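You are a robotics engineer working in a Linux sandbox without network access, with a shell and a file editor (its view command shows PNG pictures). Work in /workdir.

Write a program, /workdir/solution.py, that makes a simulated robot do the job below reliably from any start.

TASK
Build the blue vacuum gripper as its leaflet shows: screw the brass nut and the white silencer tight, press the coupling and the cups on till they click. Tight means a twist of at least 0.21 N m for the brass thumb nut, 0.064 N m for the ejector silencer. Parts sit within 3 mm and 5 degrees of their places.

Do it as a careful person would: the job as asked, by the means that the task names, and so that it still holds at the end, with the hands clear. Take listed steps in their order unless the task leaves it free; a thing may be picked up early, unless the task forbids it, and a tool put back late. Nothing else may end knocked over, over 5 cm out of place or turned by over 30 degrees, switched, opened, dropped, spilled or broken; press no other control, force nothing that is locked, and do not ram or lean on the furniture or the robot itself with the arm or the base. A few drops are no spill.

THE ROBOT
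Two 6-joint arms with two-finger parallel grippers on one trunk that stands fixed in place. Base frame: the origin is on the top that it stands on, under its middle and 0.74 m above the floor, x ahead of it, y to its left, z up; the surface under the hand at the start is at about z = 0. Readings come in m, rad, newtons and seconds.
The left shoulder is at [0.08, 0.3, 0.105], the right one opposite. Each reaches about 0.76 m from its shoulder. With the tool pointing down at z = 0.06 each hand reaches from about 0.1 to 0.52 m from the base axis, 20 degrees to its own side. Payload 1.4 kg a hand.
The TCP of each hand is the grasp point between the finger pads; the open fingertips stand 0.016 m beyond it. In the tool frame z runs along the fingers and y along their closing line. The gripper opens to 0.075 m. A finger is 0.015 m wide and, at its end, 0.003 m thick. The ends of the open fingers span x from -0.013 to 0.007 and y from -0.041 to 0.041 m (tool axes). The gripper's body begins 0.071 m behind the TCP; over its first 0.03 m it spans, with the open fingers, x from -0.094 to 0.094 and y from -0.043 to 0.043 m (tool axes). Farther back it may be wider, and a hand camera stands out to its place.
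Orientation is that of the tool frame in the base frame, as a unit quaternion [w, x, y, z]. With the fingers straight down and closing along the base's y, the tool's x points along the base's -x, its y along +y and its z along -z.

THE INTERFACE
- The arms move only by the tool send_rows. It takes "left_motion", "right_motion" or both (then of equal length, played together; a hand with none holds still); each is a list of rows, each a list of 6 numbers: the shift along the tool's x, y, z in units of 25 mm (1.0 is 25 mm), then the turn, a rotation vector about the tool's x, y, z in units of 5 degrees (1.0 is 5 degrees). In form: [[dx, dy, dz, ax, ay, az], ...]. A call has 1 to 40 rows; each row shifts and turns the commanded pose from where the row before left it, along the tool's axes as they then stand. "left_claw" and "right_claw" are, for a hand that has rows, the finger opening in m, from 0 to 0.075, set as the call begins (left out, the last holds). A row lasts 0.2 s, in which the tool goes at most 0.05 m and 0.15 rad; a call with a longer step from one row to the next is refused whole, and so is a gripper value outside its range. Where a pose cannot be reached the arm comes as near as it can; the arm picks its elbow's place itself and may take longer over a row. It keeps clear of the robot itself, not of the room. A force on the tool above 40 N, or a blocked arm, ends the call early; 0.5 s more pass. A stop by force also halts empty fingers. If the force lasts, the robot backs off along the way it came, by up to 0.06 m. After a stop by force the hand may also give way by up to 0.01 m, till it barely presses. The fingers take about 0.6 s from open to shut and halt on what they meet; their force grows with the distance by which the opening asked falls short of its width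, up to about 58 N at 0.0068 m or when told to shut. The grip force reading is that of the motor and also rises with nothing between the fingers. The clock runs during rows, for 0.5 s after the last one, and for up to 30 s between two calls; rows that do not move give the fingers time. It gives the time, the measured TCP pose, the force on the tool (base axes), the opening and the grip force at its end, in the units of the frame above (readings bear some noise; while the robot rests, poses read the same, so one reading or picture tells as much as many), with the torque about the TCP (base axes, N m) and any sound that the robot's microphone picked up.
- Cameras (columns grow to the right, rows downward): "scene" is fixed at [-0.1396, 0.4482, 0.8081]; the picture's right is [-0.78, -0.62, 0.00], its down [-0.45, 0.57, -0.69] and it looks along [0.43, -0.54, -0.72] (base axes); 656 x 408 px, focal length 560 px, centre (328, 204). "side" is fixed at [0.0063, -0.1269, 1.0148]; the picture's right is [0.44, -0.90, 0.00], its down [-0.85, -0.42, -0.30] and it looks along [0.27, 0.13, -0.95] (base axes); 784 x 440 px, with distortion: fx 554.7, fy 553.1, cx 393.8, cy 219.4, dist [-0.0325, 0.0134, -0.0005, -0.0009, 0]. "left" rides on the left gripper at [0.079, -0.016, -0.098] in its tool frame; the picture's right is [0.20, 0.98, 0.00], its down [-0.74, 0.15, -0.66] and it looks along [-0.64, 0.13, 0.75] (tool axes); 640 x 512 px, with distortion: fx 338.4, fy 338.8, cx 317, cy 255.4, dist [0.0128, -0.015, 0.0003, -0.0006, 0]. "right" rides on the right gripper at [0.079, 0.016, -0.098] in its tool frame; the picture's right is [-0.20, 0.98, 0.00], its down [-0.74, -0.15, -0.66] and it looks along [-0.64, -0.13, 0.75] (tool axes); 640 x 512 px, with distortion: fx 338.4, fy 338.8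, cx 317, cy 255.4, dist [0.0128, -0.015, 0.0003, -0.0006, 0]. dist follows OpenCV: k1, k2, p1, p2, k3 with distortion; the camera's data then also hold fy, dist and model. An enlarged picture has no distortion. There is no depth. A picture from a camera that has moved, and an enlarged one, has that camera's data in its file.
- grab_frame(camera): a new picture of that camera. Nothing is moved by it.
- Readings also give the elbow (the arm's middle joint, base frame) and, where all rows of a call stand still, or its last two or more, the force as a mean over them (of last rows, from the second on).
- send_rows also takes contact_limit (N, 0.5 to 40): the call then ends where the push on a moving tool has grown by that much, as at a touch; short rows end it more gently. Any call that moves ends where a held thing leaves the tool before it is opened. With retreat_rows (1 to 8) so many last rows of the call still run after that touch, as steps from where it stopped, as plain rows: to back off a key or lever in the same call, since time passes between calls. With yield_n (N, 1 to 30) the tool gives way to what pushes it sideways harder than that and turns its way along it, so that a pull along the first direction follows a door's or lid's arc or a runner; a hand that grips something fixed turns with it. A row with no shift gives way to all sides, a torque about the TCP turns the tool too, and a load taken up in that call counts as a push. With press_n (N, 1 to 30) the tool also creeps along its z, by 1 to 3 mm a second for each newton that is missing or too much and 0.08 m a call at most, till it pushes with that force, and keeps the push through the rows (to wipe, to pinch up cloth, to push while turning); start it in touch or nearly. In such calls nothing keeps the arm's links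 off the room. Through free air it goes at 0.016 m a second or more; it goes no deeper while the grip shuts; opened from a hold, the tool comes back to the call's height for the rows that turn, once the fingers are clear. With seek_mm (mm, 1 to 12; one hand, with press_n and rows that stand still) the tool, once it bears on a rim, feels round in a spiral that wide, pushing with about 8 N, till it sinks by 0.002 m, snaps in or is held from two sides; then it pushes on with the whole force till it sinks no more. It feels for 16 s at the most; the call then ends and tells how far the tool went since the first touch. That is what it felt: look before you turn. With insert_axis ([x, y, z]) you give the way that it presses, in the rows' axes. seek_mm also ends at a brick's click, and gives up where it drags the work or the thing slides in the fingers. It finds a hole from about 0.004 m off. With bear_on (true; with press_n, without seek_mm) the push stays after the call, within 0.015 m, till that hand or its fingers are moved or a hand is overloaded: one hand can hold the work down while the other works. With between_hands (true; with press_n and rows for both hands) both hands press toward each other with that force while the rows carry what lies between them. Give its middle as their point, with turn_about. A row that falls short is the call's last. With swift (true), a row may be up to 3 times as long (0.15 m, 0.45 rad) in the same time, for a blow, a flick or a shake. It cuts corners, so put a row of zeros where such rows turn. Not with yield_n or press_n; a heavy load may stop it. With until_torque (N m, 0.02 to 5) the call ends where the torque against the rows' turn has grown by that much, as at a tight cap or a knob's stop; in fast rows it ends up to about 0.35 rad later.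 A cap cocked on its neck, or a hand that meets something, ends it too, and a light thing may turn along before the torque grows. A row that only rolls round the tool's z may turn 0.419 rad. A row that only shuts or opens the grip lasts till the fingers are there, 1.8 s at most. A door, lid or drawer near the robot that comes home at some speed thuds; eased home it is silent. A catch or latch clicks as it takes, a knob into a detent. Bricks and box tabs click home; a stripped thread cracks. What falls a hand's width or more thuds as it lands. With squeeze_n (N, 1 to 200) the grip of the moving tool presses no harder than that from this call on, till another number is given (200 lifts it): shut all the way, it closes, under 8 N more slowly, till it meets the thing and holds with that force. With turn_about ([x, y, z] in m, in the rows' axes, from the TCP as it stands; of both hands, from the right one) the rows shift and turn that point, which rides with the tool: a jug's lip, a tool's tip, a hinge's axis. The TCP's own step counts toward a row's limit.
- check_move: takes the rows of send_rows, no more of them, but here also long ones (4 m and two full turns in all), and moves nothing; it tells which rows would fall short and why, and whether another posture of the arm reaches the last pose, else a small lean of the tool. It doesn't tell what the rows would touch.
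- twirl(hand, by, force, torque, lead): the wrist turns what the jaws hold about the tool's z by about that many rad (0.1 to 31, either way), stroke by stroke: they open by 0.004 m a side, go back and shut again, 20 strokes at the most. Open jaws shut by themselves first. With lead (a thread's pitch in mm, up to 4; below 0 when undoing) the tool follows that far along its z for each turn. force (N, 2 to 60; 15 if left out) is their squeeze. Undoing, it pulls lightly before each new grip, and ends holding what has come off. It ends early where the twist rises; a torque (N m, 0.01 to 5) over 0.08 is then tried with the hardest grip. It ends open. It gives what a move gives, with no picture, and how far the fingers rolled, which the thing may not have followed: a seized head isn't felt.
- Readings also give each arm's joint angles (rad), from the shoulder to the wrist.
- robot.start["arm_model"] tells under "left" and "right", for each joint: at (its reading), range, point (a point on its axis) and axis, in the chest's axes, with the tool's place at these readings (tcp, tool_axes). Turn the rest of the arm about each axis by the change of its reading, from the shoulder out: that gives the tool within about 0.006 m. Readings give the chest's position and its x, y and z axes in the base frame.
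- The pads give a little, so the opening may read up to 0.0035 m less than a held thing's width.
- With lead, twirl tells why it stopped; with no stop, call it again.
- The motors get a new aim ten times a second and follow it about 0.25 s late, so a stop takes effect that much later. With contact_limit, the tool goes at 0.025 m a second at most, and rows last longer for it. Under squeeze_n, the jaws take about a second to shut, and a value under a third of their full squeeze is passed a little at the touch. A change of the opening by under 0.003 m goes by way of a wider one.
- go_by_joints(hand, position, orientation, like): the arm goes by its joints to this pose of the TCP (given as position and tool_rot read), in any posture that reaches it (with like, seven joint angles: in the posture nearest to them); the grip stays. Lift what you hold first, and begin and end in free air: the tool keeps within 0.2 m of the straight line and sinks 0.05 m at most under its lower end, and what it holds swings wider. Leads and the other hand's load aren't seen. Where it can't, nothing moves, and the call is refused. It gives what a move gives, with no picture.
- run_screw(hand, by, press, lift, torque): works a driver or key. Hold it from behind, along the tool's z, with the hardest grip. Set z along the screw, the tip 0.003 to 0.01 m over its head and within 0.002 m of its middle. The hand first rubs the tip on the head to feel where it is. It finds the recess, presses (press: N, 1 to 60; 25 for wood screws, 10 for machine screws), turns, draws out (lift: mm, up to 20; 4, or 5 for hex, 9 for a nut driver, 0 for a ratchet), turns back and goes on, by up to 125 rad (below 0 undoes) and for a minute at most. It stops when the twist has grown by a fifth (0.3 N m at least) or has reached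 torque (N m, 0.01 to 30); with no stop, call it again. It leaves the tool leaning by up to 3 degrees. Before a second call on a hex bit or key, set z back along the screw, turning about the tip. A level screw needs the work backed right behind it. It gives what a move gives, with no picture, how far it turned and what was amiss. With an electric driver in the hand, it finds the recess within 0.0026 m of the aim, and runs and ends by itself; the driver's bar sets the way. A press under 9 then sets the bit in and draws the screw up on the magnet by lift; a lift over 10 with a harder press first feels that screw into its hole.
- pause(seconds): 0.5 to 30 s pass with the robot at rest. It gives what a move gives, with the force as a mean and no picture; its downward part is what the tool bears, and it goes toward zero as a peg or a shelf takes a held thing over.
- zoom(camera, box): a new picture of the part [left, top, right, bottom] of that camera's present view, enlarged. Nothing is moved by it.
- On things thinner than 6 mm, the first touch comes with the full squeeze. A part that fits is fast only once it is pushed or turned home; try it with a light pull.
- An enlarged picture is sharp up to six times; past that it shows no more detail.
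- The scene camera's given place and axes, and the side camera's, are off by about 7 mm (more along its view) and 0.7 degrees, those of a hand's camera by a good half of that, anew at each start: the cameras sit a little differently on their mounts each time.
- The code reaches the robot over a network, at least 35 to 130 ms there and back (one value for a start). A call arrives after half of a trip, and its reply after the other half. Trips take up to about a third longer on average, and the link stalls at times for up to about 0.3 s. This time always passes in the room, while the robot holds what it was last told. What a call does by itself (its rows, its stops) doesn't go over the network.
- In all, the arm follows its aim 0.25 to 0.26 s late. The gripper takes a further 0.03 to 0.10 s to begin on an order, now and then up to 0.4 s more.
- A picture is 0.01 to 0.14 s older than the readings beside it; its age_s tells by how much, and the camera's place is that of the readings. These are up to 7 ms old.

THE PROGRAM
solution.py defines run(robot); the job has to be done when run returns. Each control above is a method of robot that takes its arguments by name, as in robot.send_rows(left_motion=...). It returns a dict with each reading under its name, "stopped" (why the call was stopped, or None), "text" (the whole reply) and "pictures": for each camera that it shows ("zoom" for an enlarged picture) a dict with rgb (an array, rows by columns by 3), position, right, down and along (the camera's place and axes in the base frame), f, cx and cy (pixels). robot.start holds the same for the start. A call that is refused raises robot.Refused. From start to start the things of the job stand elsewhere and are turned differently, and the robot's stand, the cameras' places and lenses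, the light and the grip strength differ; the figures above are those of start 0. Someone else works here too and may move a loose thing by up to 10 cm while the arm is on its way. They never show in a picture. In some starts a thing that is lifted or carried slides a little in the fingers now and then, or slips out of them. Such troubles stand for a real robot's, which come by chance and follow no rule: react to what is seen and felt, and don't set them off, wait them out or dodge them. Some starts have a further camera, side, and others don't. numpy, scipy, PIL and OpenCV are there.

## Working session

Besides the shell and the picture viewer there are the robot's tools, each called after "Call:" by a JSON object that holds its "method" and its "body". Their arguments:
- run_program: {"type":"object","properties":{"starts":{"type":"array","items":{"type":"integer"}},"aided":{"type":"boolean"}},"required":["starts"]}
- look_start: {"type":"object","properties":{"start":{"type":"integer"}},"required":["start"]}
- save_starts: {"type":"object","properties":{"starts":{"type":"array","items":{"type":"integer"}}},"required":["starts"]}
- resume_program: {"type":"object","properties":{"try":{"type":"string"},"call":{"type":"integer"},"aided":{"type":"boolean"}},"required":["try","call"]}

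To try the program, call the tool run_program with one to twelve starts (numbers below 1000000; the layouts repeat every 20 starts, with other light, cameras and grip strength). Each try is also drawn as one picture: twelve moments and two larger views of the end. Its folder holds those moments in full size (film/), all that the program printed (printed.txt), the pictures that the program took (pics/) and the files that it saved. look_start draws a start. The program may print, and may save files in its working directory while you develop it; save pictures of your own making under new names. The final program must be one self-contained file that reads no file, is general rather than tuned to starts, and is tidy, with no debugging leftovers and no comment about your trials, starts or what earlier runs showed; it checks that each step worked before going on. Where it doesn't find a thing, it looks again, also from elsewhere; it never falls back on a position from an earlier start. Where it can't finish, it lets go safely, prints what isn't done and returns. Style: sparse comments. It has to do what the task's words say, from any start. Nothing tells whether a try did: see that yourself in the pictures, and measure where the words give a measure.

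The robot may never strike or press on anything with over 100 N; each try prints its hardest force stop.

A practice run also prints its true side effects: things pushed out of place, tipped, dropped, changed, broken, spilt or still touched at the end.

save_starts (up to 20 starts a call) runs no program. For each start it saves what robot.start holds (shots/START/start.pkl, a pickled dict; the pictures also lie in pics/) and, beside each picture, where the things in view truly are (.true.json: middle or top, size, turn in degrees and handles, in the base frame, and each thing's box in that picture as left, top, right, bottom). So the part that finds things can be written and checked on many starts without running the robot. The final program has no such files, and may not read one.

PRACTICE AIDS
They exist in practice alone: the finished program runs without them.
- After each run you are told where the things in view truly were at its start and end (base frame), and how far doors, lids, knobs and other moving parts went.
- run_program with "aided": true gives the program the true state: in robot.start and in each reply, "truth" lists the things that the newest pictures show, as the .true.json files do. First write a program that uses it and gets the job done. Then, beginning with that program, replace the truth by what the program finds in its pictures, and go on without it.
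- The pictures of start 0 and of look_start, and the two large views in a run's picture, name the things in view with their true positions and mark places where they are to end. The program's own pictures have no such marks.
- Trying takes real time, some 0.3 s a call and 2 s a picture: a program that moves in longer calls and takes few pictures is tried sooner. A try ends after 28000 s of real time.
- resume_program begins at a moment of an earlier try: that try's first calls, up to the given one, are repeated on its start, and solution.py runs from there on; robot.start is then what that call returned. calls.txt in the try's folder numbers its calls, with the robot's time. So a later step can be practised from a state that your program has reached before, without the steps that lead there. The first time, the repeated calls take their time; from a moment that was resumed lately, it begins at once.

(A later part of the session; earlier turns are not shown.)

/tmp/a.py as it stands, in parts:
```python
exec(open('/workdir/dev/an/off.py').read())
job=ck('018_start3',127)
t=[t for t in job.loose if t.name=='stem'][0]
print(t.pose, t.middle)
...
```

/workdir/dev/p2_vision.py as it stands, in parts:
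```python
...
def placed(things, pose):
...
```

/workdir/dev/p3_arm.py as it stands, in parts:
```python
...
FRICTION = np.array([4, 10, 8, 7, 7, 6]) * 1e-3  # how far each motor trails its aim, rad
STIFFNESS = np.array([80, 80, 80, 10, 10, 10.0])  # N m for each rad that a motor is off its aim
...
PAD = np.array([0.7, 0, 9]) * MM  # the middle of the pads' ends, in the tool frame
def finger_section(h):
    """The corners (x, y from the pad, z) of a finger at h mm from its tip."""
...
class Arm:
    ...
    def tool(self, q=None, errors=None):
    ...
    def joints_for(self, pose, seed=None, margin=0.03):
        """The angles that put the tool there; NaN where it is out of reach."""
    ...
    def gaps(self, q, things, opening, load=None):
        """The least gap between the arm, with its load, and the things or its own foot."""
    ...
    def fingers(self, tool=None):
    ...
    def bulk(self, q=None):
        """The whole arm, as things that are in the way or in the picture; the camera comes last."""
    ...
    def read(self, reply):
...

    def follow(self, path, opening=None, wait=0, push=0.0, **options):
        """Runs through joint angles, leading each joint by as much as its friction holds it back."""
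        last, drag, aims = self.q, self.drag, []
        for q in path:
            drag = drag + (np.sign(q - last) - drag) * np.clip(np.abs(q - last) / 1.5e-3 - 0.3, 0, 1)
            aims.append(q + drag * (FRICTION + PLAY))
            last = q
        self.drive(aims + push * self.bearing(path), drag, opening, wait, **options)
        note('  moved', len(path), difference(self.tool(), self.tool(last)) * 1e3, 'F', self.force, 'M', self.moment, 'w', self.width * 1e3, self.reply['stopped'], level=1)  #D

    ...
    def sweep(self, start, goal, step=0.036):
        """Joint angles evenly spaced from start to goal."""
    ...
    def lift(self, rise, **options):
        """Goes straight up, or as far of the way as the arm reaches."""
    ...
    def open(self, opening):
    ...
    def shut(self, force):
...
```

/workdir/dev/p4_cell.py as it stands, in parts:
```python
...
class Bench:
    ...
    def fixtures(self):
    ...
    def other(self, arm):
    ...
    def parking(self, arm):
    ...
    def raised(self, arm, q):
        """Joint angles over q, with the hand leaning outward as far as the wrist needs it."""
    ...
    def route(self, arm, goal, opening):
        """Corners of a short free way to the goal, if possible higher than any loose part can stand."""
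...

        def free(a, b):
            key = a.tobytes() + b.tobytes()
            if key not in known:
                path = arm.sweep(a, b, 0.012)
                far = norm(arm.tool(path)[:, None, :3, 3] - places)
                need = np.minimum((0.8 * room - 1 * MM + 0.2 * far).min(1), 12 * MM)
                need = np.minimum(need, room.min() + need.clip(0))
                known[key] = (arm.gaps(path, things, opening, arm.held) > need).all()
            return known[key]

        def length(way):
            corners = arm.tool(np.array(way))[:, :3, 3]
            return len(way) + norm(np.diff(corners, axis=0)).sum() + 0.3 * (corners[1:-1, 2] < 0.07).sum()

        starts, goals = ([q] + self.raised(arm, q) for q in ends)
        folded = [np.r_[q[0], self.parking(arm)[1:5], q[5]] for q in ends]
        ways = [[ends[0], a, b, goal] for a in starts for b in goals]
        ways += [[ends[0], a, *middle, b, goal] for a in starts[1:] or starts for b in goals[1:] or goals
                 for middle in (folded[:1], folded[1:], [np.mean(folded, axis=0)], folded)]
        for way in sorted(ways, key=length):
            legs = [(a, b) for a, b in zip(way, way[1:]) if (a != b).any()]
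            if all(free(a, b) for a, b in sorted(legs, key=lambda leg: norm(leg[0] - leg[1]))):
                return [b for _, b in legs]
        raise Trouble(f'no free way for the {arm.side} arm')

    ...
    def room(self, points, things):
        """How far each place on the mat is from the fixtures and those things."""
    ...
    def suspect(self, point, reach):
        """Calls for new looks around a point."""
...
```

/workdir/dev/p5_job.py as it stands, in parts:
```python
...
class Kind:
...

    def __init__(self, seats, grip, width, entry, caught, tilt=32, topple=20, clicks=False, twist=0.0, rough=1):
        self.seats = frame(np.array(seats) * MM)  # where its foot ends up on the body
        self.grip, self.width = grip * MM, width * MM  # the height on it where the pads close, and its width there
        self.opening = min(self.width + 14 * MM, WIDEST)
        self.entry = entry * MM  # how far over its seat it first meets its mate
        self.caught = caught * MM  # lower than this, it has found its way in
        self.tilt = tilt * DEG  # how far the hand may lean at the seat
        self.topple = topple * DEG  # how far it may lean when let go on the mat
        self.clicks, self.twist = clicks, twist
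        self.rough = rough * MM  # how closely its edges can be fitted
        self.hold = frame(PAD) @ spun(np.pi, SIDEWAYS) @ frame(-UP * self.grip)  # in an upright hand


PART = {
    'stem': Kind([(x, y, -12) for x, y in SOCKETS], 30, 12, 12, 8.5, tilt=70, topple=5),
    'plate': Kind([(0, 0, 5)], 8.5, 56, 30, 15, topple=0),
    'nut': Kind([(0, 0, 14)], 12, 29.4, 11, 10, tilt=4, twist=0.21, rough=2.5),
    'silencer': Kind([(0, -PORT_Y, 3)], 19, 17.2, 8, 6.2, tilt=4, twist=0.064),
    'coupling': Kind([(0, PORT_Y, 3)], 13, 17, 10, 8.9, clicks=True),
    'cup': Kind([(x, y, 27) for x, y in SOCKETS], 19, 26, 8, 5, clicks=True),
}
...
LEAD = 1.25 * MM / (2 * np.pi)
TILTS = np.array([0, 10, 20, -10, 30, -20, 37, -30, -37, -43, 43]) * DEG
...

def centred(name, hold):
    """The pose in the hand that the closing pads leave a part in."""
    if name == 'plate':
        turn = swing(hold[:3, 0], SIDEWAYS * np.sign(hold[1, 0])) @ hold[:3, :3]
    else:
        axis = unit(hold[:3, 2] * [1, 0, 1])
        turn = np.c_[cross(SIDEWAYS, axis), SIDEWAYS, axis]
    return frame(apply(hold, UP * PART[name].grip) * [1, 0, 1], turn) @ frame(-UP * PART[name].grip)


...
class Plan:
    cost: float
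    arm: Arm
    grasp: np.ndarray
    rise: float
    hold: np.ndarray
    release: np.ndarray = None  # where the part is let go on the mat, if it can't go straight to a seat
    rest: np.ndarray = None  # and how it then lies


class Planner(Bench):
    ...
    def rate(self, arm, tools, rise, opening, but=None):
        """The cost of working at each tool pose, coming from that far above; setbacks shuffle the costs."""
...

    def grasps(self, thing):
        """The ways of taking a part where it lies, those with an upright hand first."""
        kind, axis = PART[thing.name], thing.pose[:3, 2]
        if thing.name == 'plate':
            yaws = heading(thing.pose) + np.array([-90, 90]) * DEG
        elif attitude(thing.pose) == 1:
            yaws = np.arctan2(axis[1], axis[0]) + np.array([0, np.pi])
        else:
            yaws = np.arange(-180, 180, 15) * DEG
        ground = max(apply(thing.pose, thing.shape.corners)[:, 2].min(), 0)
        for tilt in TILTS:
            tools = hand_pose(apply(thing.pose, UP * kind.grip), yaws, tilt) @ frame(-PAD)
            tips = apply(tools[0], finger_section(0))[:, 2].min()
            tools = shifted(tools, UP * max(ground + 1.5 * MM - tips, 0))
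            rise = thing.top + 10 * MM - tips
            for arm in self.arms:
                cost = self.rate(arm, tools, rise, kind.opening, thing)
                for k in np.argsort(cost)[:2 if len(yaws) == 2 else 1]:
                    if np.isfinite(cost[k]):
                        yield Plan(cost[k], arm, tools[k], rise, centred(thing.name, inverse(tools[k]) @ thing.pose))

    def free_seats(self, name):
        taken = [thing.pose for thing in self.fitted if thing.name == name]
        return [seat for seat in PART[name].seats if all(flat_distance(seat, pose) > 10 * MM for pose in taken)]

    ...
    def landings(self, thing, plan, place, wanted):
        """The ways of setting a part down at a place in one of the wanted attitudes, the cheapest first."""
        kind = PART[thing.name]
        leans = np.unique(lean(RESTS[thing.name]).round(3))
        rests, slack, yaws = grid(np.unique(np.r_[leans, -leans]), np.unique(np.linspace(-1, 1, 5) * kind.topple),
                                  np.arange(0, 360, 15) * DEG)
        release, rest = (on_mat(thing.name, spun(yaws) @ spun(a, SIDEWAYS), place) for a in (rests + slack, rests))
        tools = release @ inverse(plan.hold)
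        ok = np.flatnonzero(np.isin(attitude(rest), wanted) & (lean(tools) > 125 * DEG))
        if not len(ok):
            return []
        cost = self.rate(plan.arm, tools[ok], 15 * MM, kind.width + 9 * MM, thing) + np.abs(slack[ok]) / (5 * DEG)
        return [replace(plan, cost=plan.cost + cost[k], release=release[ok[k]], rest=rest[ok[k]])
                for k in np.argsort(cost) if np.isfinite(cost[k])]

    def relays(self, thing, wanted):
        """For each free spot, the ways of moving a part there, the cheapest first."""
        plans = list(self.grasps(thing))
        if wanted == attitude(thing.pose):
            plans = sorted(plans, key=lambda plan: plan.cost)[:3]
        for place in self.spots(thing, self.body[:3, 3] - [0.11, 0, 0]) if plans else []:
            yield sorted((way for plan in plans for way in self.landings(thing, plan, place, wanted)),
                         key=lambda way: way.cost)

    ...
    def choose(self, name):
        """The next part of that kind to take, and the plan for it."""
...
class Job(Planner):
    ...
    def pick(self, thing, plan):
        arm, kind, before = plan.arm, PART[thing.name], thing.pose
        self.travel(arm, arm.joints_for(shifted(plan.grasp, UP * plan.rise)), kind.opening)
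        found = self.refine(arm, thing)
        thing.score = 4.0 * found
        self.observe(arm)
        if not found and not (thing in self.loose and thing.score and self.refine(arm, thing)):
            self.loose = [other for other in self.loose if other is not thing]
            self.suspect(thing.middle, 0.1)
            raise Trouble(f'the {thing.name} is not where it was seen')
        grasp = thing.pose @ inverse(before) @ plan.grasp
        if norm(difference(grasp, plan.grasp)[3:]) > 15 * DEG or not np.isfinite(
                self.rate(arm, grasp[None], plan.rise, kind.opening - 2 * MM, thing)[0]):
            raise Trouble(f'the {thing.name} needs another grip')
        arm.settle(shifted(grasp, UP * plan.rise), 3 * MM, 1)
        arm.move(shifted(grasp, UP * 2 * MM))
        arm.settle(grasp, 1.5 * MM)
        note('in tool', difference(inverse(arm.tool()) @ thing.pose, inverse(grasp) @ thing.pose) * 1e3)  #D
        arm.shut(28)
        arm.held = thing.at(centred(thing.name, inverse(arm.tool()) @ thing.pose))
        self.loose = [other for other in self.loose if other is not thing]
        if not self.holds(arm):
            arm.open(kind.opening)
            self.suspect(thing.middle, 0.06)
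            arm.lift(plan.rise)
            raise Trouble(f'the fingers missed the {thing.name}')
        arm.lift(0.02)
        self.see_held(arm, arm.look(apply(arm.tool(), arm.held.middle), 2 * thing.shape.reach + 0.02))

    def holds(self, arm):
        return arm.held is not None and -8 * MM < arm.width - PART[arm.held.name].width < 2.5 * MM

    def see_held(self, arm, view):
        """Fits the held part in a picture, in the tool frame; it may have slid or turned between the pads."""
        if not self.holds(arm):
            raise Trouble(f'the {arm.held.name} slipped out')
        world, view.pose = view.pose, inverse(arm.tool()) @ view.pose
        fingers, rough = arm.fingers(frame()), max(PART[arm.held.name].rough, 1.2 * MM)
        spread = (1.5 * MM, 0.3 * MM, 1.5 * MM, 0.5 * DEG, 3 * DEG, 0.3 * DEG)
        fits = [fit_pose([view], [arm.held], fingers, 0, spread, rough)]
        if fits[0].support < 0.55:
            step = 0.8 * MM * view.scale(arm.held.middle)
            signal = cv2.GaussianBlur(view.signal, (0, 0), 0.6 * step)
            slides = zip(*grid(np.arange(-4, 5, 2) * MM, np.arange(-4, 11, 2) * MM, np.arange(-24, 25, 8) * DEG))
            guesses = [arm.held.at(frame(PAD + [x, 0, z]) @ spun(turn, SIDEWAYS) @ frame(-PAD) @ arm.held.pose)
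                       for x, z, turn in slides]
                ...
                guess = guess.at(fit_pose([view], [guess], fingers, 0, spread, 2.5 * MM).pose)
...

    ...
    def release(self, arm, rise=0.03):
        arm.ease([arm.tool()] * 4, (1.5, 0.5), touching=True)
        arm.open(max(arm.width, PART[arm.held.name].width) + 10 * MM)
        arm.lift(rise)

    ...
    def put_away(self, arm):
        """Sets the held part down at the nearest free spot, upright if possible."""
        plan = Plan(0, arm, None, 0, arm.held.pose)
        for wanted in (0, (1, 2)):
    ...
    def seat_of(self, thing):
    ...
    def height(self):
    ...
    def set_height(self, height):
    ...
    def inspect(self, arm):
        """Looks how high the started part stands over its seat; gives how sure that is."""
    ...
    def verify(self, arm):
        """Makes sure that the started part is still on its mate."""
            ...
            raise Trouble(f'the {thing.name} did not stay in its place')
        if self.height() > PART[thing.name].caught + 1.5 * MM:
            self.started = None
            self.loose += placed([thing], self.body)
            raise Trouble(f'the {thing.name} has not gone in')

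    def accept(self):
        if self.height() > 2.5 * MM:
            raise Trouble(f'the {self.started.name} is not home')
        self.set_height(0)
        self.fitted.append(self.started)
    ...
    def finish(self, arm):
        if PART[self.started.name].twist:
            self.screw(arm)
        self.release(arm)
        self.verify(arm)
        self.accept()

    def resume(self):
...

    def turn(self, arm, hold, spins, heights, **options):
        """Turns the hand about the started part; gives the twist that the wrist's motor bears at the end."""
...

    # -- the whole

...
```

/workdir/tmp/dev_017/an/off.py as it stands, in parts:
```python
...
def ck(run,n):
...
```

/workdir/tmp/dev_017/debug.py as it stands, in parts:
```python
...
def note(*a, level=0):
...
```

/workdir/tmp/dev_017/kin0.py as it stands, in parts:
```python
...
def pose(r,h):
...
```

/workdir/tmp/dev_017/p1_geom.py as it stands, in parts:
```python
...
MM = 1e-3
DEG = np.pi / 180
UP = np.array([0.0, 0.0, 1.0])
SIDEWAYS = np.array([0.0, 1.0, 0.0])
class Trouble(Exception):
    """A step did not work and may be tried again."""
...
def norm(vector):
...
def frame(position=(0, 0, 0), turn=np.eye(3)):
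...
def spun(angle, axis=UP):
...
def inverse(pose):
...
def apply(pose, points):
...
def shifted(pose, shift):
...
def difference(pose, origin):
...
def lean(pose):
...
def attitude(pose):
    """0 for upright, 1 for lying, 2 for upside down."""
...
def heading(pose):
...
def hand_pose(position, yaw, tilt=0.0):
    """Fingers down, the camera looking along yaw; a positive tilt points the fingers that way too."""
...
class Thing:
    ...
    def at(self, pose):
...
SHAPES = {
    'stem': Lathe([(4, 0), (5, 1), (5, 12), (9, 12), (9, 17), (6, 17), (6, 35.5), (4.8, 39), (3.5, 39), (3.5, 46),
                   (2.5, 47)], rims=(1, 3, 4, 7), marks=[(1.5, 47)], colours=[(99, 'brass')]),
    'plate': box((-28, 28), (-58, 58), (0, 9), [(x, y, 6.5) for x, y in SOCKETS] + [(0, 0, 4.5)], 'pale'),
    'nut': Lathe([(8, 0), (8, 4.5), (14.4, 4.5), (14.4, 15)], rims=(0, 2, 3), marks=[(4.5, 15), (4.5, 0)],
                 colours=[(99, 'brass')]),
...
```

```bash
cd /workdir; sed -i "s/ck('018_start3',127)/ck('018_start3',103)/; s/if t.name=='stem'\]/if t.name=='stem' and attitude(t.pose)]/" /tmp/a.py; python /tmp/a.py 2>&1 | cut -c1-200
```

```text
[[ 0.  -1.  -0.3  0. ]
 [-0.2 -0.3  1.  -0.2]
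 [-1.   0.  -0.2  0. ]
 [ 0.   0.   0.   1. ]] [ 0.  -0.1  0. ]
right [[-2.6 -1.5  0.  -1.5  0.  -2.1]
 [ 3.   2.1  3.1  1.5  3.1  2.1]] [ 0.1 -0.3  0.1]
left [[-2.6 -1.5  0.  -1.5  0.  -2.1]
 [ 3.   2.1  3.1  1.5  3.1  2.1]] [0.1 0.3 0.1]
yaws [105. 285.]
0 right 0 [ 1.7 -0.2  2.4  0.9  1.6 -0. ] True [(-50, 'pole'), (-3, 'arm')]
0 right 1 [ 1.6 -0.6  2.7  1.1  1.6  3. ] False [(6, 'arm'), (6, 'arm')]
0 left 0 [ 1.6  0.5  1.6  1.1  1.6 -2.8] False [(-39, 'pole'), (1, 'arm')]
0 left 1 [1.6 0.9 0.9 1.4 1.6 0.3] True [(-59, 'arm'), (-18, 'pole')]
10 right 0 [ 1.7 -0.4  2.5  0.8  1.6 -0. ] True [(-22, 'arm'), (-22, 'arm')]
10 left 0 [ 1.6  0.7  1.3  1.4  1.5 -2.9] False [(-31, 'pole'), (-16, 'arm')]
10 left 1 [1.6 0.7 1.3 1.  1.6 0.3] True [(-38, 'arm'), (-26, 'pole')]
20 right 0 [ 1.7 -0.6  2.7  0.8  1.5 -0.1] True [(-37, 'arm'), (-37, 'arm')]
20 left 0 [ 1.6  0.9  0.9  1.7  1.5 -2.9] False [(-29, 'arm'), (-22, 'arm')]
20 left 1 [1.6 0.5 1.6 0.8 1.7 0.3] True [(-33, 'pole'), (-10, 'arm')]
-10 right 0 [ 1.7  0.   2.3  1.1  1.6 -0. ] True [(-49, 'pole'), (5, 'arm')]
-10 right 1 [ 1.6 -0.8  2.8  1.1  1.5  3. ] False [(-4, 'arm'), (-4, 'arm')]
-10 left 0 [ 1.7  0.4  1.8  0.8  1.6 -2.8] False [(-43, 'pole'), (6, 'arm')]
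30 right 0 [ 1.6 -0.8  2.8  0.7  1.5 -0.1] True [(-28, 'arm'), (-28, 'arm')]
30 left 1 [1.6 0.4 1.8 0.5 1.7 0.3] True [(-37, 'pole'), (6, 'arm')]
-20 right 0 [ 1.8  0.2  2.2  1.2  1.6 -0. ] True [(-60, 'pole'), (5, 'arm')]
-20 right 1 [ 1.5 -1.1  2.9  1.1  1.4  2.9] False [(-30, 'arm'), (-30, 'arm')]
-20 left 0 [ 1.7  0.3  2.   0.5  1.7 -2.8] False [(-48, 'pole'), (6, 'arm')]
37 right 0 [ 1.6 -1.   2.9  0.7  1.4 -0.1] True [(-28, 'arm'), (-28, 'arm')]
37 left 1 [1.7 0.3 1.9 0.3 1.8 0.3] True [(-41, 'pole'), (6, 'arm')]
-30 right 0 [1.8 0.4 2.1 1.3 1.6 0. ] True [(-50, 'pole'), (5, 'arm')]
-30 right 1 [ 1.2 -1.4  3.   1.1  1.3  2.7] False [(-51, 'arm'), (-51, 'arm')]
-30 left 0 [ 1.7  0.2  2.2  0.2  1.8 -2.8] False [(-55, 'pole'), (6, 'arm')]
-37 right 0 [1.8 0.5 2.  1.4 1.6 0. ] True [(-54, 'pole'), (5, 'arm')]
-37 right 1 [ 0.9 -1.5  3.   1.3  1.1  2.4] False [(-66, 'arm'), (-66, 'arm')]
-37 left 0 [ 1.7  0.2  2.3 -0.   1.8 -2.8] False [(-55, 'pole'), (6, 'arm')]
-43 right 0 [1.8 0.6 1.9 1.4 1.6 0. ] True [(-53, 'pole'), (5, 'arm')]
-43 right 1 [ 0.5 -1.4  3.1  1.4  0.8  1.9] False [(-81, 'arm'), (-81, 'arm')]
-43 left 0 [ 1.8  0.3  2.4 -0.2  1.9 -2.8] False [(-53, 'pole'), (6, 'arm')]
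43 right 0 [ 1.6 -1.2  2.9  0.7  1.4 -0.1] True [(-42, 'arm'), (-42, 'arm')]
43 left 1 [1.7 0.3 2.1 0.1 1.8 0.3] True [(-54, 'pole'), (6, 'arm')]
[]
```

```bash
cd /workdir; ls runs/018_start4 | grep ck | tr '\n' ' '; cat > /tmp/a.py <<'EOF'
exec(open('/workdir/dev/an/off.py').read())
np.set_printoptions(precision=2)
job=ck('018_start4',120)
job.setbacks=0
thing,plan=job.choose('plate')
arm=plan.arm
goal=arm.joints_for(shifted(plan.grasp, UP * plan.rise))
print('q',arm.q,'goal',goal, arm.tool()[:3,3], arm.tool(goal)[:3,3])
things = job.fixtures() + job.loose + job.other(arm).bulk()
def g(q): return sorted((round(float(arm.gaps(q,[o],0.07))*1e3),o.name) for o in things)[:2]
print(g(arm.q), g(goal))
for q in job.raised(arm,goal): print('raised',q,g(q))
for a in job.raised(arm,arm.q)[:1]+[np.r_[goal[0], job.parking(arm)[1:5], goal[5]]]:
  for b in [goal]+job.raised(arm,goal)[:1]:
    print([g(q)[0] for q in arm.sweep(a,b,0.02)])
EOF
python /tmp/a.py 2>&1 | cut -c1-400
```

```text
ck_118_plate.pkl ck_120_plate.pkl ck_143_nut.pkl ck_288_silencer.pkl ck_35_stem.pkl ck_406_coupling.pkl ck_430_cup.pkl ck_452_cup.pkl ck_474_cup.pkl ck_497_cup.pkl ck_55_stem.pkl ck_74_stem.pkl ck_95_stem.pkl q [-0.89 -0.4   1.86  1.49  1.62  0.04] goal [-0.47  0.32  1.81  1.02  1.6   0.33] [ 0.16 -0.43  0.19] [ 0.33 -0.43  0.04]
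[(30, 'arm'), (30, 'arm')] [(9, 'leaflet'), (10, 'plate')]
raised [-0.47  0.3   1.76  1.09  1.6   0.33] [(9, 'leaflet'), (30, 'arm')]
raised [-0.47  0.28  1.68  1.19  1.6   0.33] [(9, 'leaflet'), (30, 'arm')]
raised [-0.47  0.27  1.58  1.3   1.6   0.33] [(9, 'leaflet'), (30, 'arm')]
raised [-0.47  0.28  1.43  1.45  1.6   0.33] [(9, 'leaflet'), (30, 'arm')]
[(30, 'arm'), (30, 'arm'), (30, 'arm'), (30, 'arm'), (30, 'arm'), (30, 'arm'), (30, 'arm'), (30, 'arm'), (13, 'leaflet'), (-10, 'leaflet'), (-9, 'leaflet'), (-4, 'leaflet'), (2, 'leaflet'), (9, 'leaflet')]
[(30, 'arm'), (30, 'arm'), (30, 'arm'), (30, 'arm'), (30, 'arm'), (30, 'arm'), (30, 'arm'), (30, 'arm'), (21, 'leaflet'), (-1, 'leaflet'), (-7, 'leaflet'), (-3, 'leaflet'), (3, 'leaflet'), (9, 'leaflet')]
[(30, 'arm'), (30, 'arm'), (30, 'arm'), (30, 'arm'), (30, 'arm'), (30, 'arm'), (30, 'arm'), (30, 'arm'), (24, 'leaflet'), (19, 'leaflet'), (14, 'leaflet'), (9, 'leaflet')]
[(30, 'arm'), (30, 'arm'), (30, 'arm'), (30, 'arm'), (30, 'arm'), (30, 'arm'), (30, 'arm'), (27, 'leaflet'), (21, 'leaflet'), (15, 'leaflet'), (9, 'leaflet')]
```

```bash
cd /workdir; python dev/pick.py 4 480 018_start4:held:cup
```

```text
['125', '126', '128', '134', '135', '137', '143', '144', '146', '152', '153', '155']
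```

View /tmp/v.png

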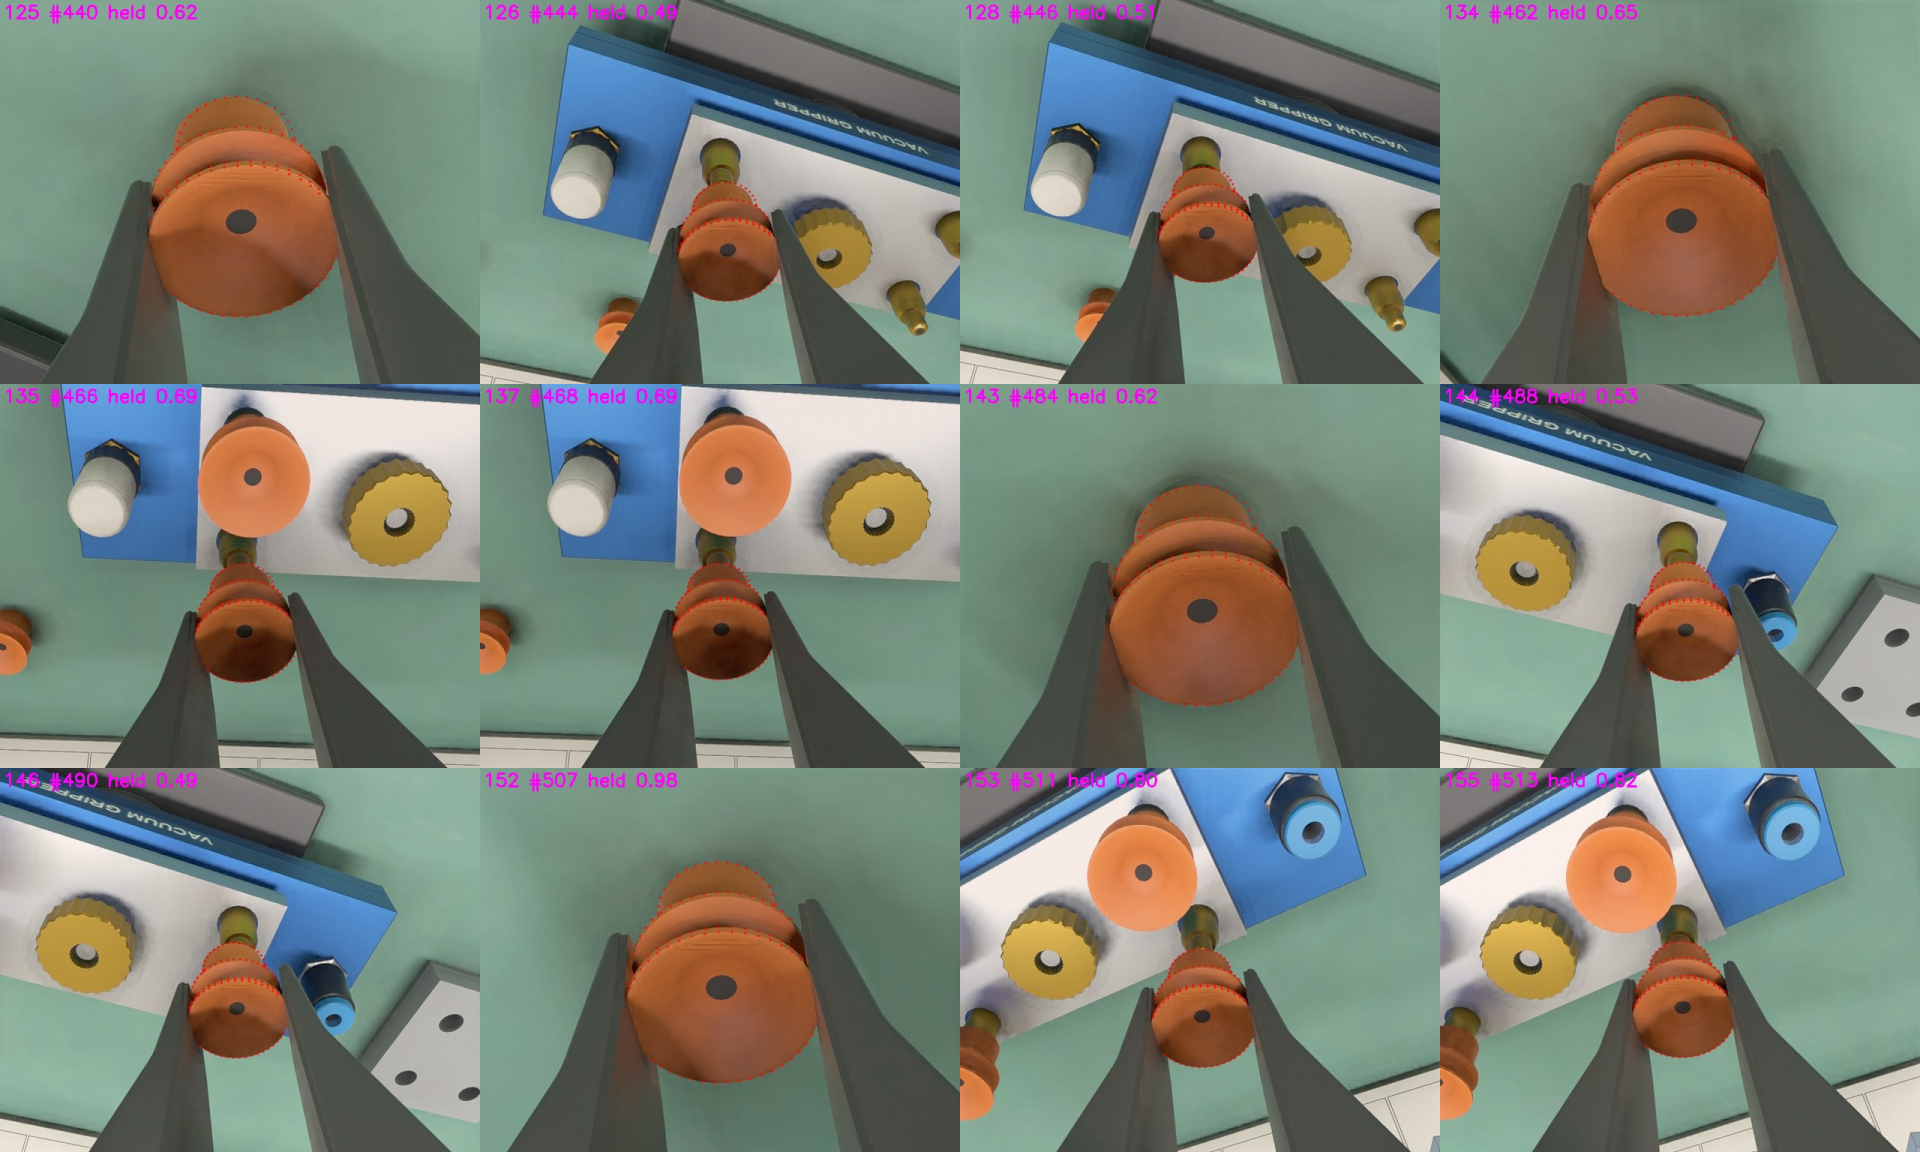

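```bash
cd /workdir && python - <<'EOF'
p='dev/p4_cell.py'; s=open(p).read()
s=s.replace('''        def free(a, b):
            key = a.tobytes() + b.tobytes()
            if key not in known:
                path = arm.sweep(a, b, 0.012)
                far = norm(arm.tool(path)[:, None, :3, 3] - places)
                need = np.minimum((0.8 * room - 1 * MM + 0.2 * far).min(1), 12 * MM)
                need = np.minimum(need, room.min() + need.clip(0))
                known[key] = (arm.gaps(path, things, opening, arm.held) > need).all()
            return known[key]
''','''        def free(a, b, margin):
            key = a.tobytes() + b.tobytes()
            if key not in known:
                path = arm.sweep(a, b, 0.012)
                far = norm(arm.tool(path)[:, None, :3, 3] - places)
                known[key] = arm.gaps(path, things, opening, arm.held), (0.8 * room - 1 * MM + 0.2 * far).min(1)
            gaps, need = known[key]
            return (gaps > np.minimum(need, margin) + min(room.min(), 0) * (need > 0)).all()
''')
s=s.replace('''        ways += [[ends[0], a, *middle, b, goal] for a in starts[1:] or starts for b in goals[1:] or goals
                 for middle in (folded[:1], folded[1:], [np.mean(folded, axis=0)], folded)]
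        for way in sorted(ways, key=length):
            legs = [(a, b) for a, b in zip(way, way[1:]) if (a != b).any()]
            if all(free(a, b) for a, b in sorted(legs, key=lambda leg: norm(leg[0] - leg[1]))):
                return [b for _, b in legs]
''','''        ways += [[ends[0], a, *middle, b, goal] for a in starts for b in goals
                 for middle in (folded[:1], folded[1:], [np.mean(folded, axis=0)], folded)]
        ways.sort(key=length)
        for margin in np.array([12, 7, 3]) * MM:
            for way in ways:
                legs = [(a, b) for a, b in zip(way, way[1:]) if (a != b).any()]
                if all(free(a, b, margin) for a, b in sorted(legs, key=lambda leg: norm(leg[0] - leg[1]))):
                    return [b for _, b in legs]
''')
open(p,'w').write(s)

p='dev/p5_job.py'; s=open(p).read()
s=s.replace('''tilt=32, topple=20, clicks=False, twist=0.0, rough=1):''','''tilt=32, topple=20, clicks=False, twist=0.0, rough=1,
                 wobble=0.5):''')
s=s.replace('''        self.hold = frame(PAD)''','''        self.wobble = wobble * DEG  # how far it may lean toward a pad
        self.hold = frame(PAD)''')
s=s.replace('''19, 26, 8, 5, clicks=True),''','''19, 26, 8, 5, clicks=True, wobble=3),''')
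s=s.replace('''def centred(name, hold):
    """The pose in the hand that the closing pads leave a part in."""
    if name == 'plate':''','''def endwise(hold):
    return abs(hold[1, 2]) > 0.7


def girth(name, hold):
    """How far apart the pads are on a part that is held so."""
    return SHAPES[name].height if endwise(hold) else PART[name].width


def centred(name, hold):
    """The pose in the hand that the closing pads leave a part in."""
    if endwise(hold):
        return shifted(hold, -apply(hold, SHAPES[name].centre) * SIDEWAYS)
    if name == 'plate':''')
s=s.replace('''    rise: float
    hold''','''    rise: float
    opening: float
    hold''')
a=s.index('    def grasps(self'); b=s.index('    def free_seats')
s=s[:a]+'''    def grasps(self, thing, by_ends=False):
        """The ways of taking a part where it lies, those with an upright hand first."""
        kind, axis = PART[thing.name], thing.pose[:3, 2]
        point, opening = apply(thing.pose, UP * kind.grip), kind.opening
        if thing.name == 'plate':
            yaws = heading(thing.pose) + np.array([-90, 90]) * DEG
        elif attitude(thing.pose) == 1:
            yaws = np.arctan2(axis[1], axis[0]) + np.array([0, np.pi])
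        else:
            yaws = np.arange(-180, 180, 15) * DEG
        if by_ends:
            point, opening, yaws = thing.middle, thing.shape.height + 16 * MM, yaws + np.pi / 2
        ground = max(apply(thing.pose, thing.shape.corners)[:, 2].min(), 0)
        for tilt in TILTS:
            tools = hand_pose(point, yaws, tilt) @ frame(-PAD)
            tips = apply(tools[0], finger_section(0))[:, 2].min()
            tools = shifted(tools, UP * max(ground + 1.5 * MM - tips, 0))
            rise = thing.top + 10 * MM - tips
            for arm in self.arms:
                cost = self.rate(arm, tools, rise, opening, thing)
                for k in np.argsort(cost)[:2 if len(yaws) == 2 else 1]:
                    if np.isfinite(cost[k]):
                        hold = centred(thing.name, inverse(tools[k]) @ thing.pose)
                        yield Plan(cost[k], arm, tools[k], rise, opening, hold)

'''+s[b:]
s=s.replace('''        cost = self.rate(plan.arm, tools[ok], 15 * MM, kind.width + 9 * MM, thing) + np.abs(slack[ok]) / (5 * DEG)
''','''        opening = girth(thing.name, plan.hold) + 9 * MM
        cost = self.rate(plan.arm, tools[ok], 15 * MM, opening, thing) + np.abs(slack[ok]) / (5 * DEG)
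''')
s=s.replace('''        if wanted == attitude(thing.pose):
            plans = sorted''','''        if wanted == attitude(thing.pose):
            if wanted == 1 and not plans:
                plans = self.grasps(thing, by_ends=True)
            plans = sorted''')
s=s.replace('''shifted(plan.grasp, UP * plan.rise)), kind.opening)''','''shifted(plan.grasp, UP * plan.rise)), plan.opening)''')
s=s.replace('''plan.rise, kind.opening - 2 * MM, thing)''','''plan.rise, plan.opening - 2 * MM, thing)''')
s=s.replace('''            arm.open(kind.opening)
            self.suspect(thing.middle, 0.06)''','''            arm.open(plan.opening)
            self.suspect(thing.middle, 0.06)''')
s=s.replace('''        arm, kind, before = plan.arm, PART[thing.name], thing.pose''','''        arm, before = plan.arm, thing.pose''')
s=s.replace('''-8 * MM < arm.width - PART[arm.held.name].width < 2.5 * MM''','''-8 * MM < arm.width - girth(arm.held.name, arm.held.pose) < 2.5 * MM''')
s=s.replace('''        fingers, rough = arm.fingers(frame()), max(PART[arm.held.name].rough, 1.2 * MM)
        spread = (1.5 * MM, 0.3 * MM, 1.5 * MM, 0.5 * DEG, 3 * DEG, 0.3 * DEG)
''','''        kind, fingers = PART[arm.held.name], arm.fingers(frame())
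        rough = max(kind.rough, 1.2 * MM)
        spread = (1.5 * MM, 0.15 * MM + kind.wobble * kind.grip, 1.5 * MM, kind.wobble, 3 * DEG, kind.wobble)
''')
s=s.replace('''max(arm.width, PART[arm.held.name].width) + 10 * MM''','''max(arm.width, girth(arm.held.name, arm.held.pose)) + 10 * MM''')
s=s.replace('''Plan(0, arm, None, 0, arm.held.pose)''','''Plan(0, arm, None, 0, 0, arm.held.pose)''')
s=s.replace('''            self.screw(arm)
        self.release(arm)
        self.verify(arm)''','''            self.screw(arm)
            arm.lift(0.03)
        else:
            self.release(arm)
        self.verify(arm)''')
a=s.index('    def turn(self'); b=s.index('    # -- the whole')
s=s[:a]+'''    def turn(self, arm, hold, spins, pitch=0.0, **options):
        """Turns the hand about the started part, sinking with it by that much for each rad."""
        heights = np.maximum(self.height() + (spins - spins[0]) * pitch, 0)
        seats = self.seat_of(self.started) @ frame(np.outer(heights, UP)) @ spun(spins)
        self.set_height(heights[-1])
        arm.follow(arm.path(self.body @ seats[1:] @ inverse(hold), near=False), wait=1, **options)

    def wind(self, arm, spins, push, need):
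        """Makes one stroke, in short steps near the seat; true once the twist has twice been what is needed."""
        done, firm = 0, 0
        while done < len(spins) - 1 and firm < 2:
            count = max(int((self.height() - 1.5 * MM) / LEAD / -spins[1]), 2 if firm else 4)
            self.turn(arm, arm.held.pose, spins[done:done + count + 1], LEAD, push=push, touching=True)
            done, firm = done + count, firm + (arm.twist() > need)
            note('wind', done, 'h', self.height() * 1e3, 'twist', arm.twist(), 'of', need, 'M', arm.moment * 1e3, 'F', arm.force * 10, 'e', (arm.aim - arm.motor) * 1e3, 'w', arm.width * 1e3, arm.reply[arm.side + '_finger_force'], arm.heard)  #D
            if not self.holds(arm):
                return False
        return firm == 2

    def screw(self, arm):
        """Screws the started part down, with a grip that slips at a twist well over the one it needs."""
        name, kind = self.started.name, PART[self.started.name]
        spins = -np.arange(25) * 8 * DEG
        tools = self.body @ self.seat_of(self.started) @ spun(spins) @ inverse(arm.held.pose)
        free = np.isfinite(self.rate(arm, tools, kind.entry, kind.opening))
        spins = spins[:max(np.argmin(np.r_[free, False]) - 1, 0) // 2 * 2 + 1]
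        if len(spins) < 7:
            raise Trouble(f'there is no room to turn the {name}')
        note('span', spins[-1] / DEG, 'height', self.height() * 1e3)  #D
        squeeze, margin, start = 7.5 * kind.twist / kind.width, 1.6, self.height()
        for stroke in range(int(1.5 * kind.entry / LEAD / -spins[-1])):
            arm.shut(squeeze)
            if not self.holds(arm):
                raise Trouble(f'the fingers missed the {name}')
            seated, tight = self.height() < 0.1 * MM, False
            try:
                tight = self.wind(arm, spins, 2.0 * (self.height() > start - 1.5 * MM), margin * kind.twist + 0.02)
            except Trouble as trouble:
                note('SLIP', trouble)  #D
                if 'left the tool' not in str(trouble):
                    raise
            arm.open(kind.opening)
            if tight:
                return
            if seated:
                squeeze, margin = min(1.2 * squeeze, 2 * 7.5 * kind.twist / kind.width), max(margin - 0.1, 1.15)
            here = np.argmin(norm(difference(tools[:len(spins)], arm.tool())[:, 3:]))
            self.turn(arm, kind.hold, np.r_[spins[here], spins[:here:2][::-1], 0], swift=True)
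            if stroke % 2 == 0 or self.height() < 1.5 * MM:
                self.inspect(arm)
            if -spins[-1] * stroke * LEAD > 2.5 * MM and self.height() > max(start - 1 * MM, 3 * MM):
                self.abandon(f'the thread of the {name} does not take')
            arm.held = self.started.at(kind.hold)
        raise Trouble(f'the {name} would not come tight')

'''+s[b:]
s=s.replace('''        if self.height() > PART[thing.name].caught + 1.5 * MM:
            self.started = None
            self.loose += placed([thing], self.body)
            raise Trouble(f'the {thing.name} has not gone in')
''','''        if self.height() > PART[thing.name].caught + 1.5 * MM:
            self.abandon(f'the {thing.name} has not gone in')

    def abandon(self, reason):
        """Counts the started part as loose again."""
        self.loose += placed([self.started], self.body)
        self.started = None
        raise Trouble(reason)
''')
open(p,'w').write(s)

p='dev/p3_arm.py'; s=open(p).read()
s=s.replace('''    def follow(self, path''','''    def twist(self):
        """The twist against a clockwise turn, beyond friction: by the moment read, and by how far the wrist lags."""
        lag = self.drag[5] * (self.aim - self.motor)[5] - 1.7 * FRICTION[5]
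        return (self.moment[2] - 0.03 + 0.9 * STIFFNESS[5] * lag) / 2

    def follow(self, path''')
open(p,'w').write(s)
EOF
python dev/build.py; cat > /tmp/a.py <<'EOF'
exec(open('/workdir/dev/an/off.py').read())
import time
np.set_printoptions(precision=3)
job=ck('018_start4',120)
job.setbacks=0
thing,plan=job.choose('plate')
arm=plan.arm
goal=arm.joints_for(shifted(plan.grasp, UP * plan.rise))
t=time.time(); print(job.route(arm,goal,0.07), time.time()-t)
job=ck('018_start3',103)
job.loose=[t for t in job.loose if t.name!='stem' or attitude(t.pose)]
job.loose=[t for t in job.loose if t.middle[0]<0.4]
t=time.time(); thing,plan=job.choose('stem'); print(time.time()-t, plan.arm.side, plan.cost, plan.grasp, plan.rest, plan.hold)
thing.pose=plan.rest
t=time.time(); thing,plan=job.choose('stem'); print(time.time()-t, plan.arm.side, plan.cost, lean(plan.grasp)/DEG, plan.rest, lean(plan.hold)/DEG)
EOF
python /tmp/a.py 2>&1 | cut -c1-400; tail -3 /tmp/log.txt
```

```text
1995 lines 100533
[array([-0.469, -0.394,  1.861,  1.49 ,  1.614,  0.335]), array([-0.469,  0.324,  1.813,  1.017,  1.604,  0.335])] 0.965904951095581
7.515813112258911 right 5.674358328794119 [[ 0.966  0.259 -0.     0.03 ]
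 [ 0.259 -0.966 -0.    -0.149]
 [-0.     0.    -1.     0.018]
 [ 0.     0.     0.     1.   ]] [[-0.08   0.866  0.494  0.109]
 [ 0.139  0.5   -0.855 -0.148]
 [-0.987  0.    -0.161  0.012]
 [ 0.     0.     0.     1.   ]] [[ 0.    -1.     0.     0.001]
 [ 0.16  -0.    -0.987  0.023]
 [ 0.987  0.     0.16   0.006]
 [ 0.     0.     0.     1.   ]]
0.7271759510040283 right 12.669183968100928 143.0 None 117.76370988334142
[0 #0] PLAN plate direct [ 332.711 -426.739    5.475]mm right 5 tilt 0 None
[0 #0] PLAN stem shifting [  30.79  -148.789    7.843]mm right 5.7 tilt 0 [ 108.994 -147.837   11.62 ]mm
[0 #0] PLAN stem direct [ 120.592 -167.925    7.848]mm right 12.7 tilt 37 None
```

Call:
{"method": "run_program", "body": {"starts": [3,25]}}

```text
start 3: the program ran to its end; ended at 592 s after 231 calls; force stops 0; side effects: none; picture: runs/019_start3/film.png
truly, at the start (base frame, m): cup stem middle [0.13, -0.19, 0.024], turned -62.0 degrees; cup stem middle [0.032, -0.147, 0.008], turned 58.0 degrees; cup stem middle [0.432, 0.094, 0.024], turned -82.0 degrees; cup stem middle [0.103, 0.02, 0.024], turned 150.0 degrees; clamp plate middle [0.209, -0.394, 0.005], turned -8.0 degrees; brass thumb nut middle [0.244, 0.125, 0.008], turned 97.0 degrees; ejector silencer middle [0.386, 0.038, 0.015], turned 167.0 degrees; hose coupling middle [0.136, -0.104, 0.012], turned -157.0 degrees; suction cup middle [0.345, 0.149, 0.012], turned -79.0 degrees; suction cup middle [0.17, 0.066, 0.012], turned 150.0 degrees; suction cup middle [0.199, -0.315, 0.012], turned -143.0 degrees; suction cup middle [0.274, -0.321, 0.012], turned 39.0 degrees; pump diaphragm middle [0.368, 0.305, 0.007], turned -90.0 degrees; inlet filter middle [0.365, 0.23, 0.02],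 turned -90.0 degrees; vacuum gripper leaflet middle [0.491, -0.216, 0.133], turned -89.0 degrees; valve plate middle [0.26, 0.308, 0.005], turned -90.0 degrees
truly, at the end (base frame, m): cup stem middle [0.257, -0.2, 0.056], turned -47.0 degrees; cup stem middle [0.032, -0.147, 0.008], turned 58.0 degrees; cup stem middle [0.223, -0.11, 0.056], turned -157.0 degrees; cup stem middle [0.257, -0.11, 0.056], turned 105.0 degrees; clamp plate middle [0.209, -0.394, 0.005], turned -8.0 degrees; brass thumb nut middle [0.244, 0.125, 0.008], turned 97.0 degrees; ejector silencer middle [0.386, 0.038, 0.015], turned 167.0 degrees; hose coupling middle [0.136, -0.104, 0.012], turned -157.0 degrees; suction cup middle [0.345, 0.149, 0.012], turned -79.0 degrees; suction cup middle [0.17, 0.066, 0.012], turned 150.0 degrees; suction cup middle [0.199, -0.315, 0.012], turned -143.0 degrees; suction cup middle [0.274, -0.321, 0.012], turned 39.0 degrees; link pipe middle [0.135, 0.475, 0.013], turned -90.0 degrees; pump drive middle [0.24, 0.475, 0.05], turned -90.0 degrees; black thumb nut middle [0.135, 0.365, 0.008], turned -90.0 degrees; green lens middle [0.07, -0.555, 0.028], turned -90.0 degrees
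Stopped: the fingers missed the stem.
Not fitted: 1 x stem, 1 x plate, 1 x nut, 1 x silencer, 1 x coupling, 4 x cup.

start 25: the program ran to its end; ended at 187 s after 80 calls; force stops 0; side effects: none; picture: runs/019_start25/film.png
truly, at the start (base frame, m): cup stem middle [0.297, 0.108, 0.024], turned -174.0 degrees; cup stem middle [0.308, -0.211, 0.024], turned 110.0 degrees; cup stem middle [0.19, -0.048, 0.024], turned -176.0 degrees; cup stem middle [0.387, 0.223, 0.024], turned -35.0 degrees; clamp plate middle [0.461, -0.349, 0.005], turned -94.0 degrees; brass thumb nut middle [0.223, -0.263, 0.008], turned 86.0 degrees; ejector silencer middle [0.153, -0.069, 0.015], turned 112.0 degrees; hose coupling middle [0.314, -0.263, 0.012], turned -174.0 degrees; suction cup middle [0.234, -0.003, 0.012], turned 101.0 degrees; suction cup middle [0.466, -0.019, 0.012], turned 9.0 degrees; suction cup middle [0.372, -0.208, 0.012], turned 5.0 degrees; suction cup middle [0.129, -0.167, 0.012], turned 71.0 degrees; blue pump head middle [0.36, 0.32, 0.013], turned -90.0 degrees; inlet filter middle [0.465, 0.33, 0.02], turned -90.0 degrees; valve plate middle [0.36, 0.408, 0.005], turned -90.0 degrees; pump diaphragm middle [0.468, 0.405, 0.007], turned -90.0 degrees
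truly, at the end (base frame, m): cup stem middle [0.297, 0.108, 0.024], turned -174.0 degrees; cup stem middle [0.357, -0.1, 0.056], turned 170.0 degrees; cup stem middle [0.323, -0.1, 0.056], turned -161.0 degrees; cup stem middle [0.387, 0.223, 0.024], turned -35.0 degrees; clamp plate middle [0.461, -0.349, 0.005], turned -94.0 degrees; brass thumb nut middle [0.223, -0.263, 0.008], turned 86.0 degrees; ejector silencer middle [0.153, -0.069, 0.015], turned 112.0 degrees; hose coupling middle [0.314, -0.263, 0.012], turned -174.0 degrees; suction cup middle [0.234, -0.003, 0.012], turned 101.0 degrees; suction cup middle [0.466, -0.019, 0.012], turned 9.0 degrees; suction cup middle [0.372, -0.208, 0.012], turned 5.0 degrees; suction cup middle [0.129, -0.167, 0.012], turned 71.0 degrees; gripper body middle [0.34, -0.055, 0.035], turned -90.0 degrees; link pipe middle [0.235, 0.575, 0.013], turned -90.0 degrees; stem rack middle [0.38, 0.135, 0.009], turned -90.0 degrees; vacuum gripper leaflet middle [0.614, -0.047, 0.133], turned -90.0 degrees
Stopped: no free way for the left arm.
Not fitted: 2 x stem, 1 x plate, 1 x nut, 1 x silencer, 1 x coupling, 4 x cup.
```

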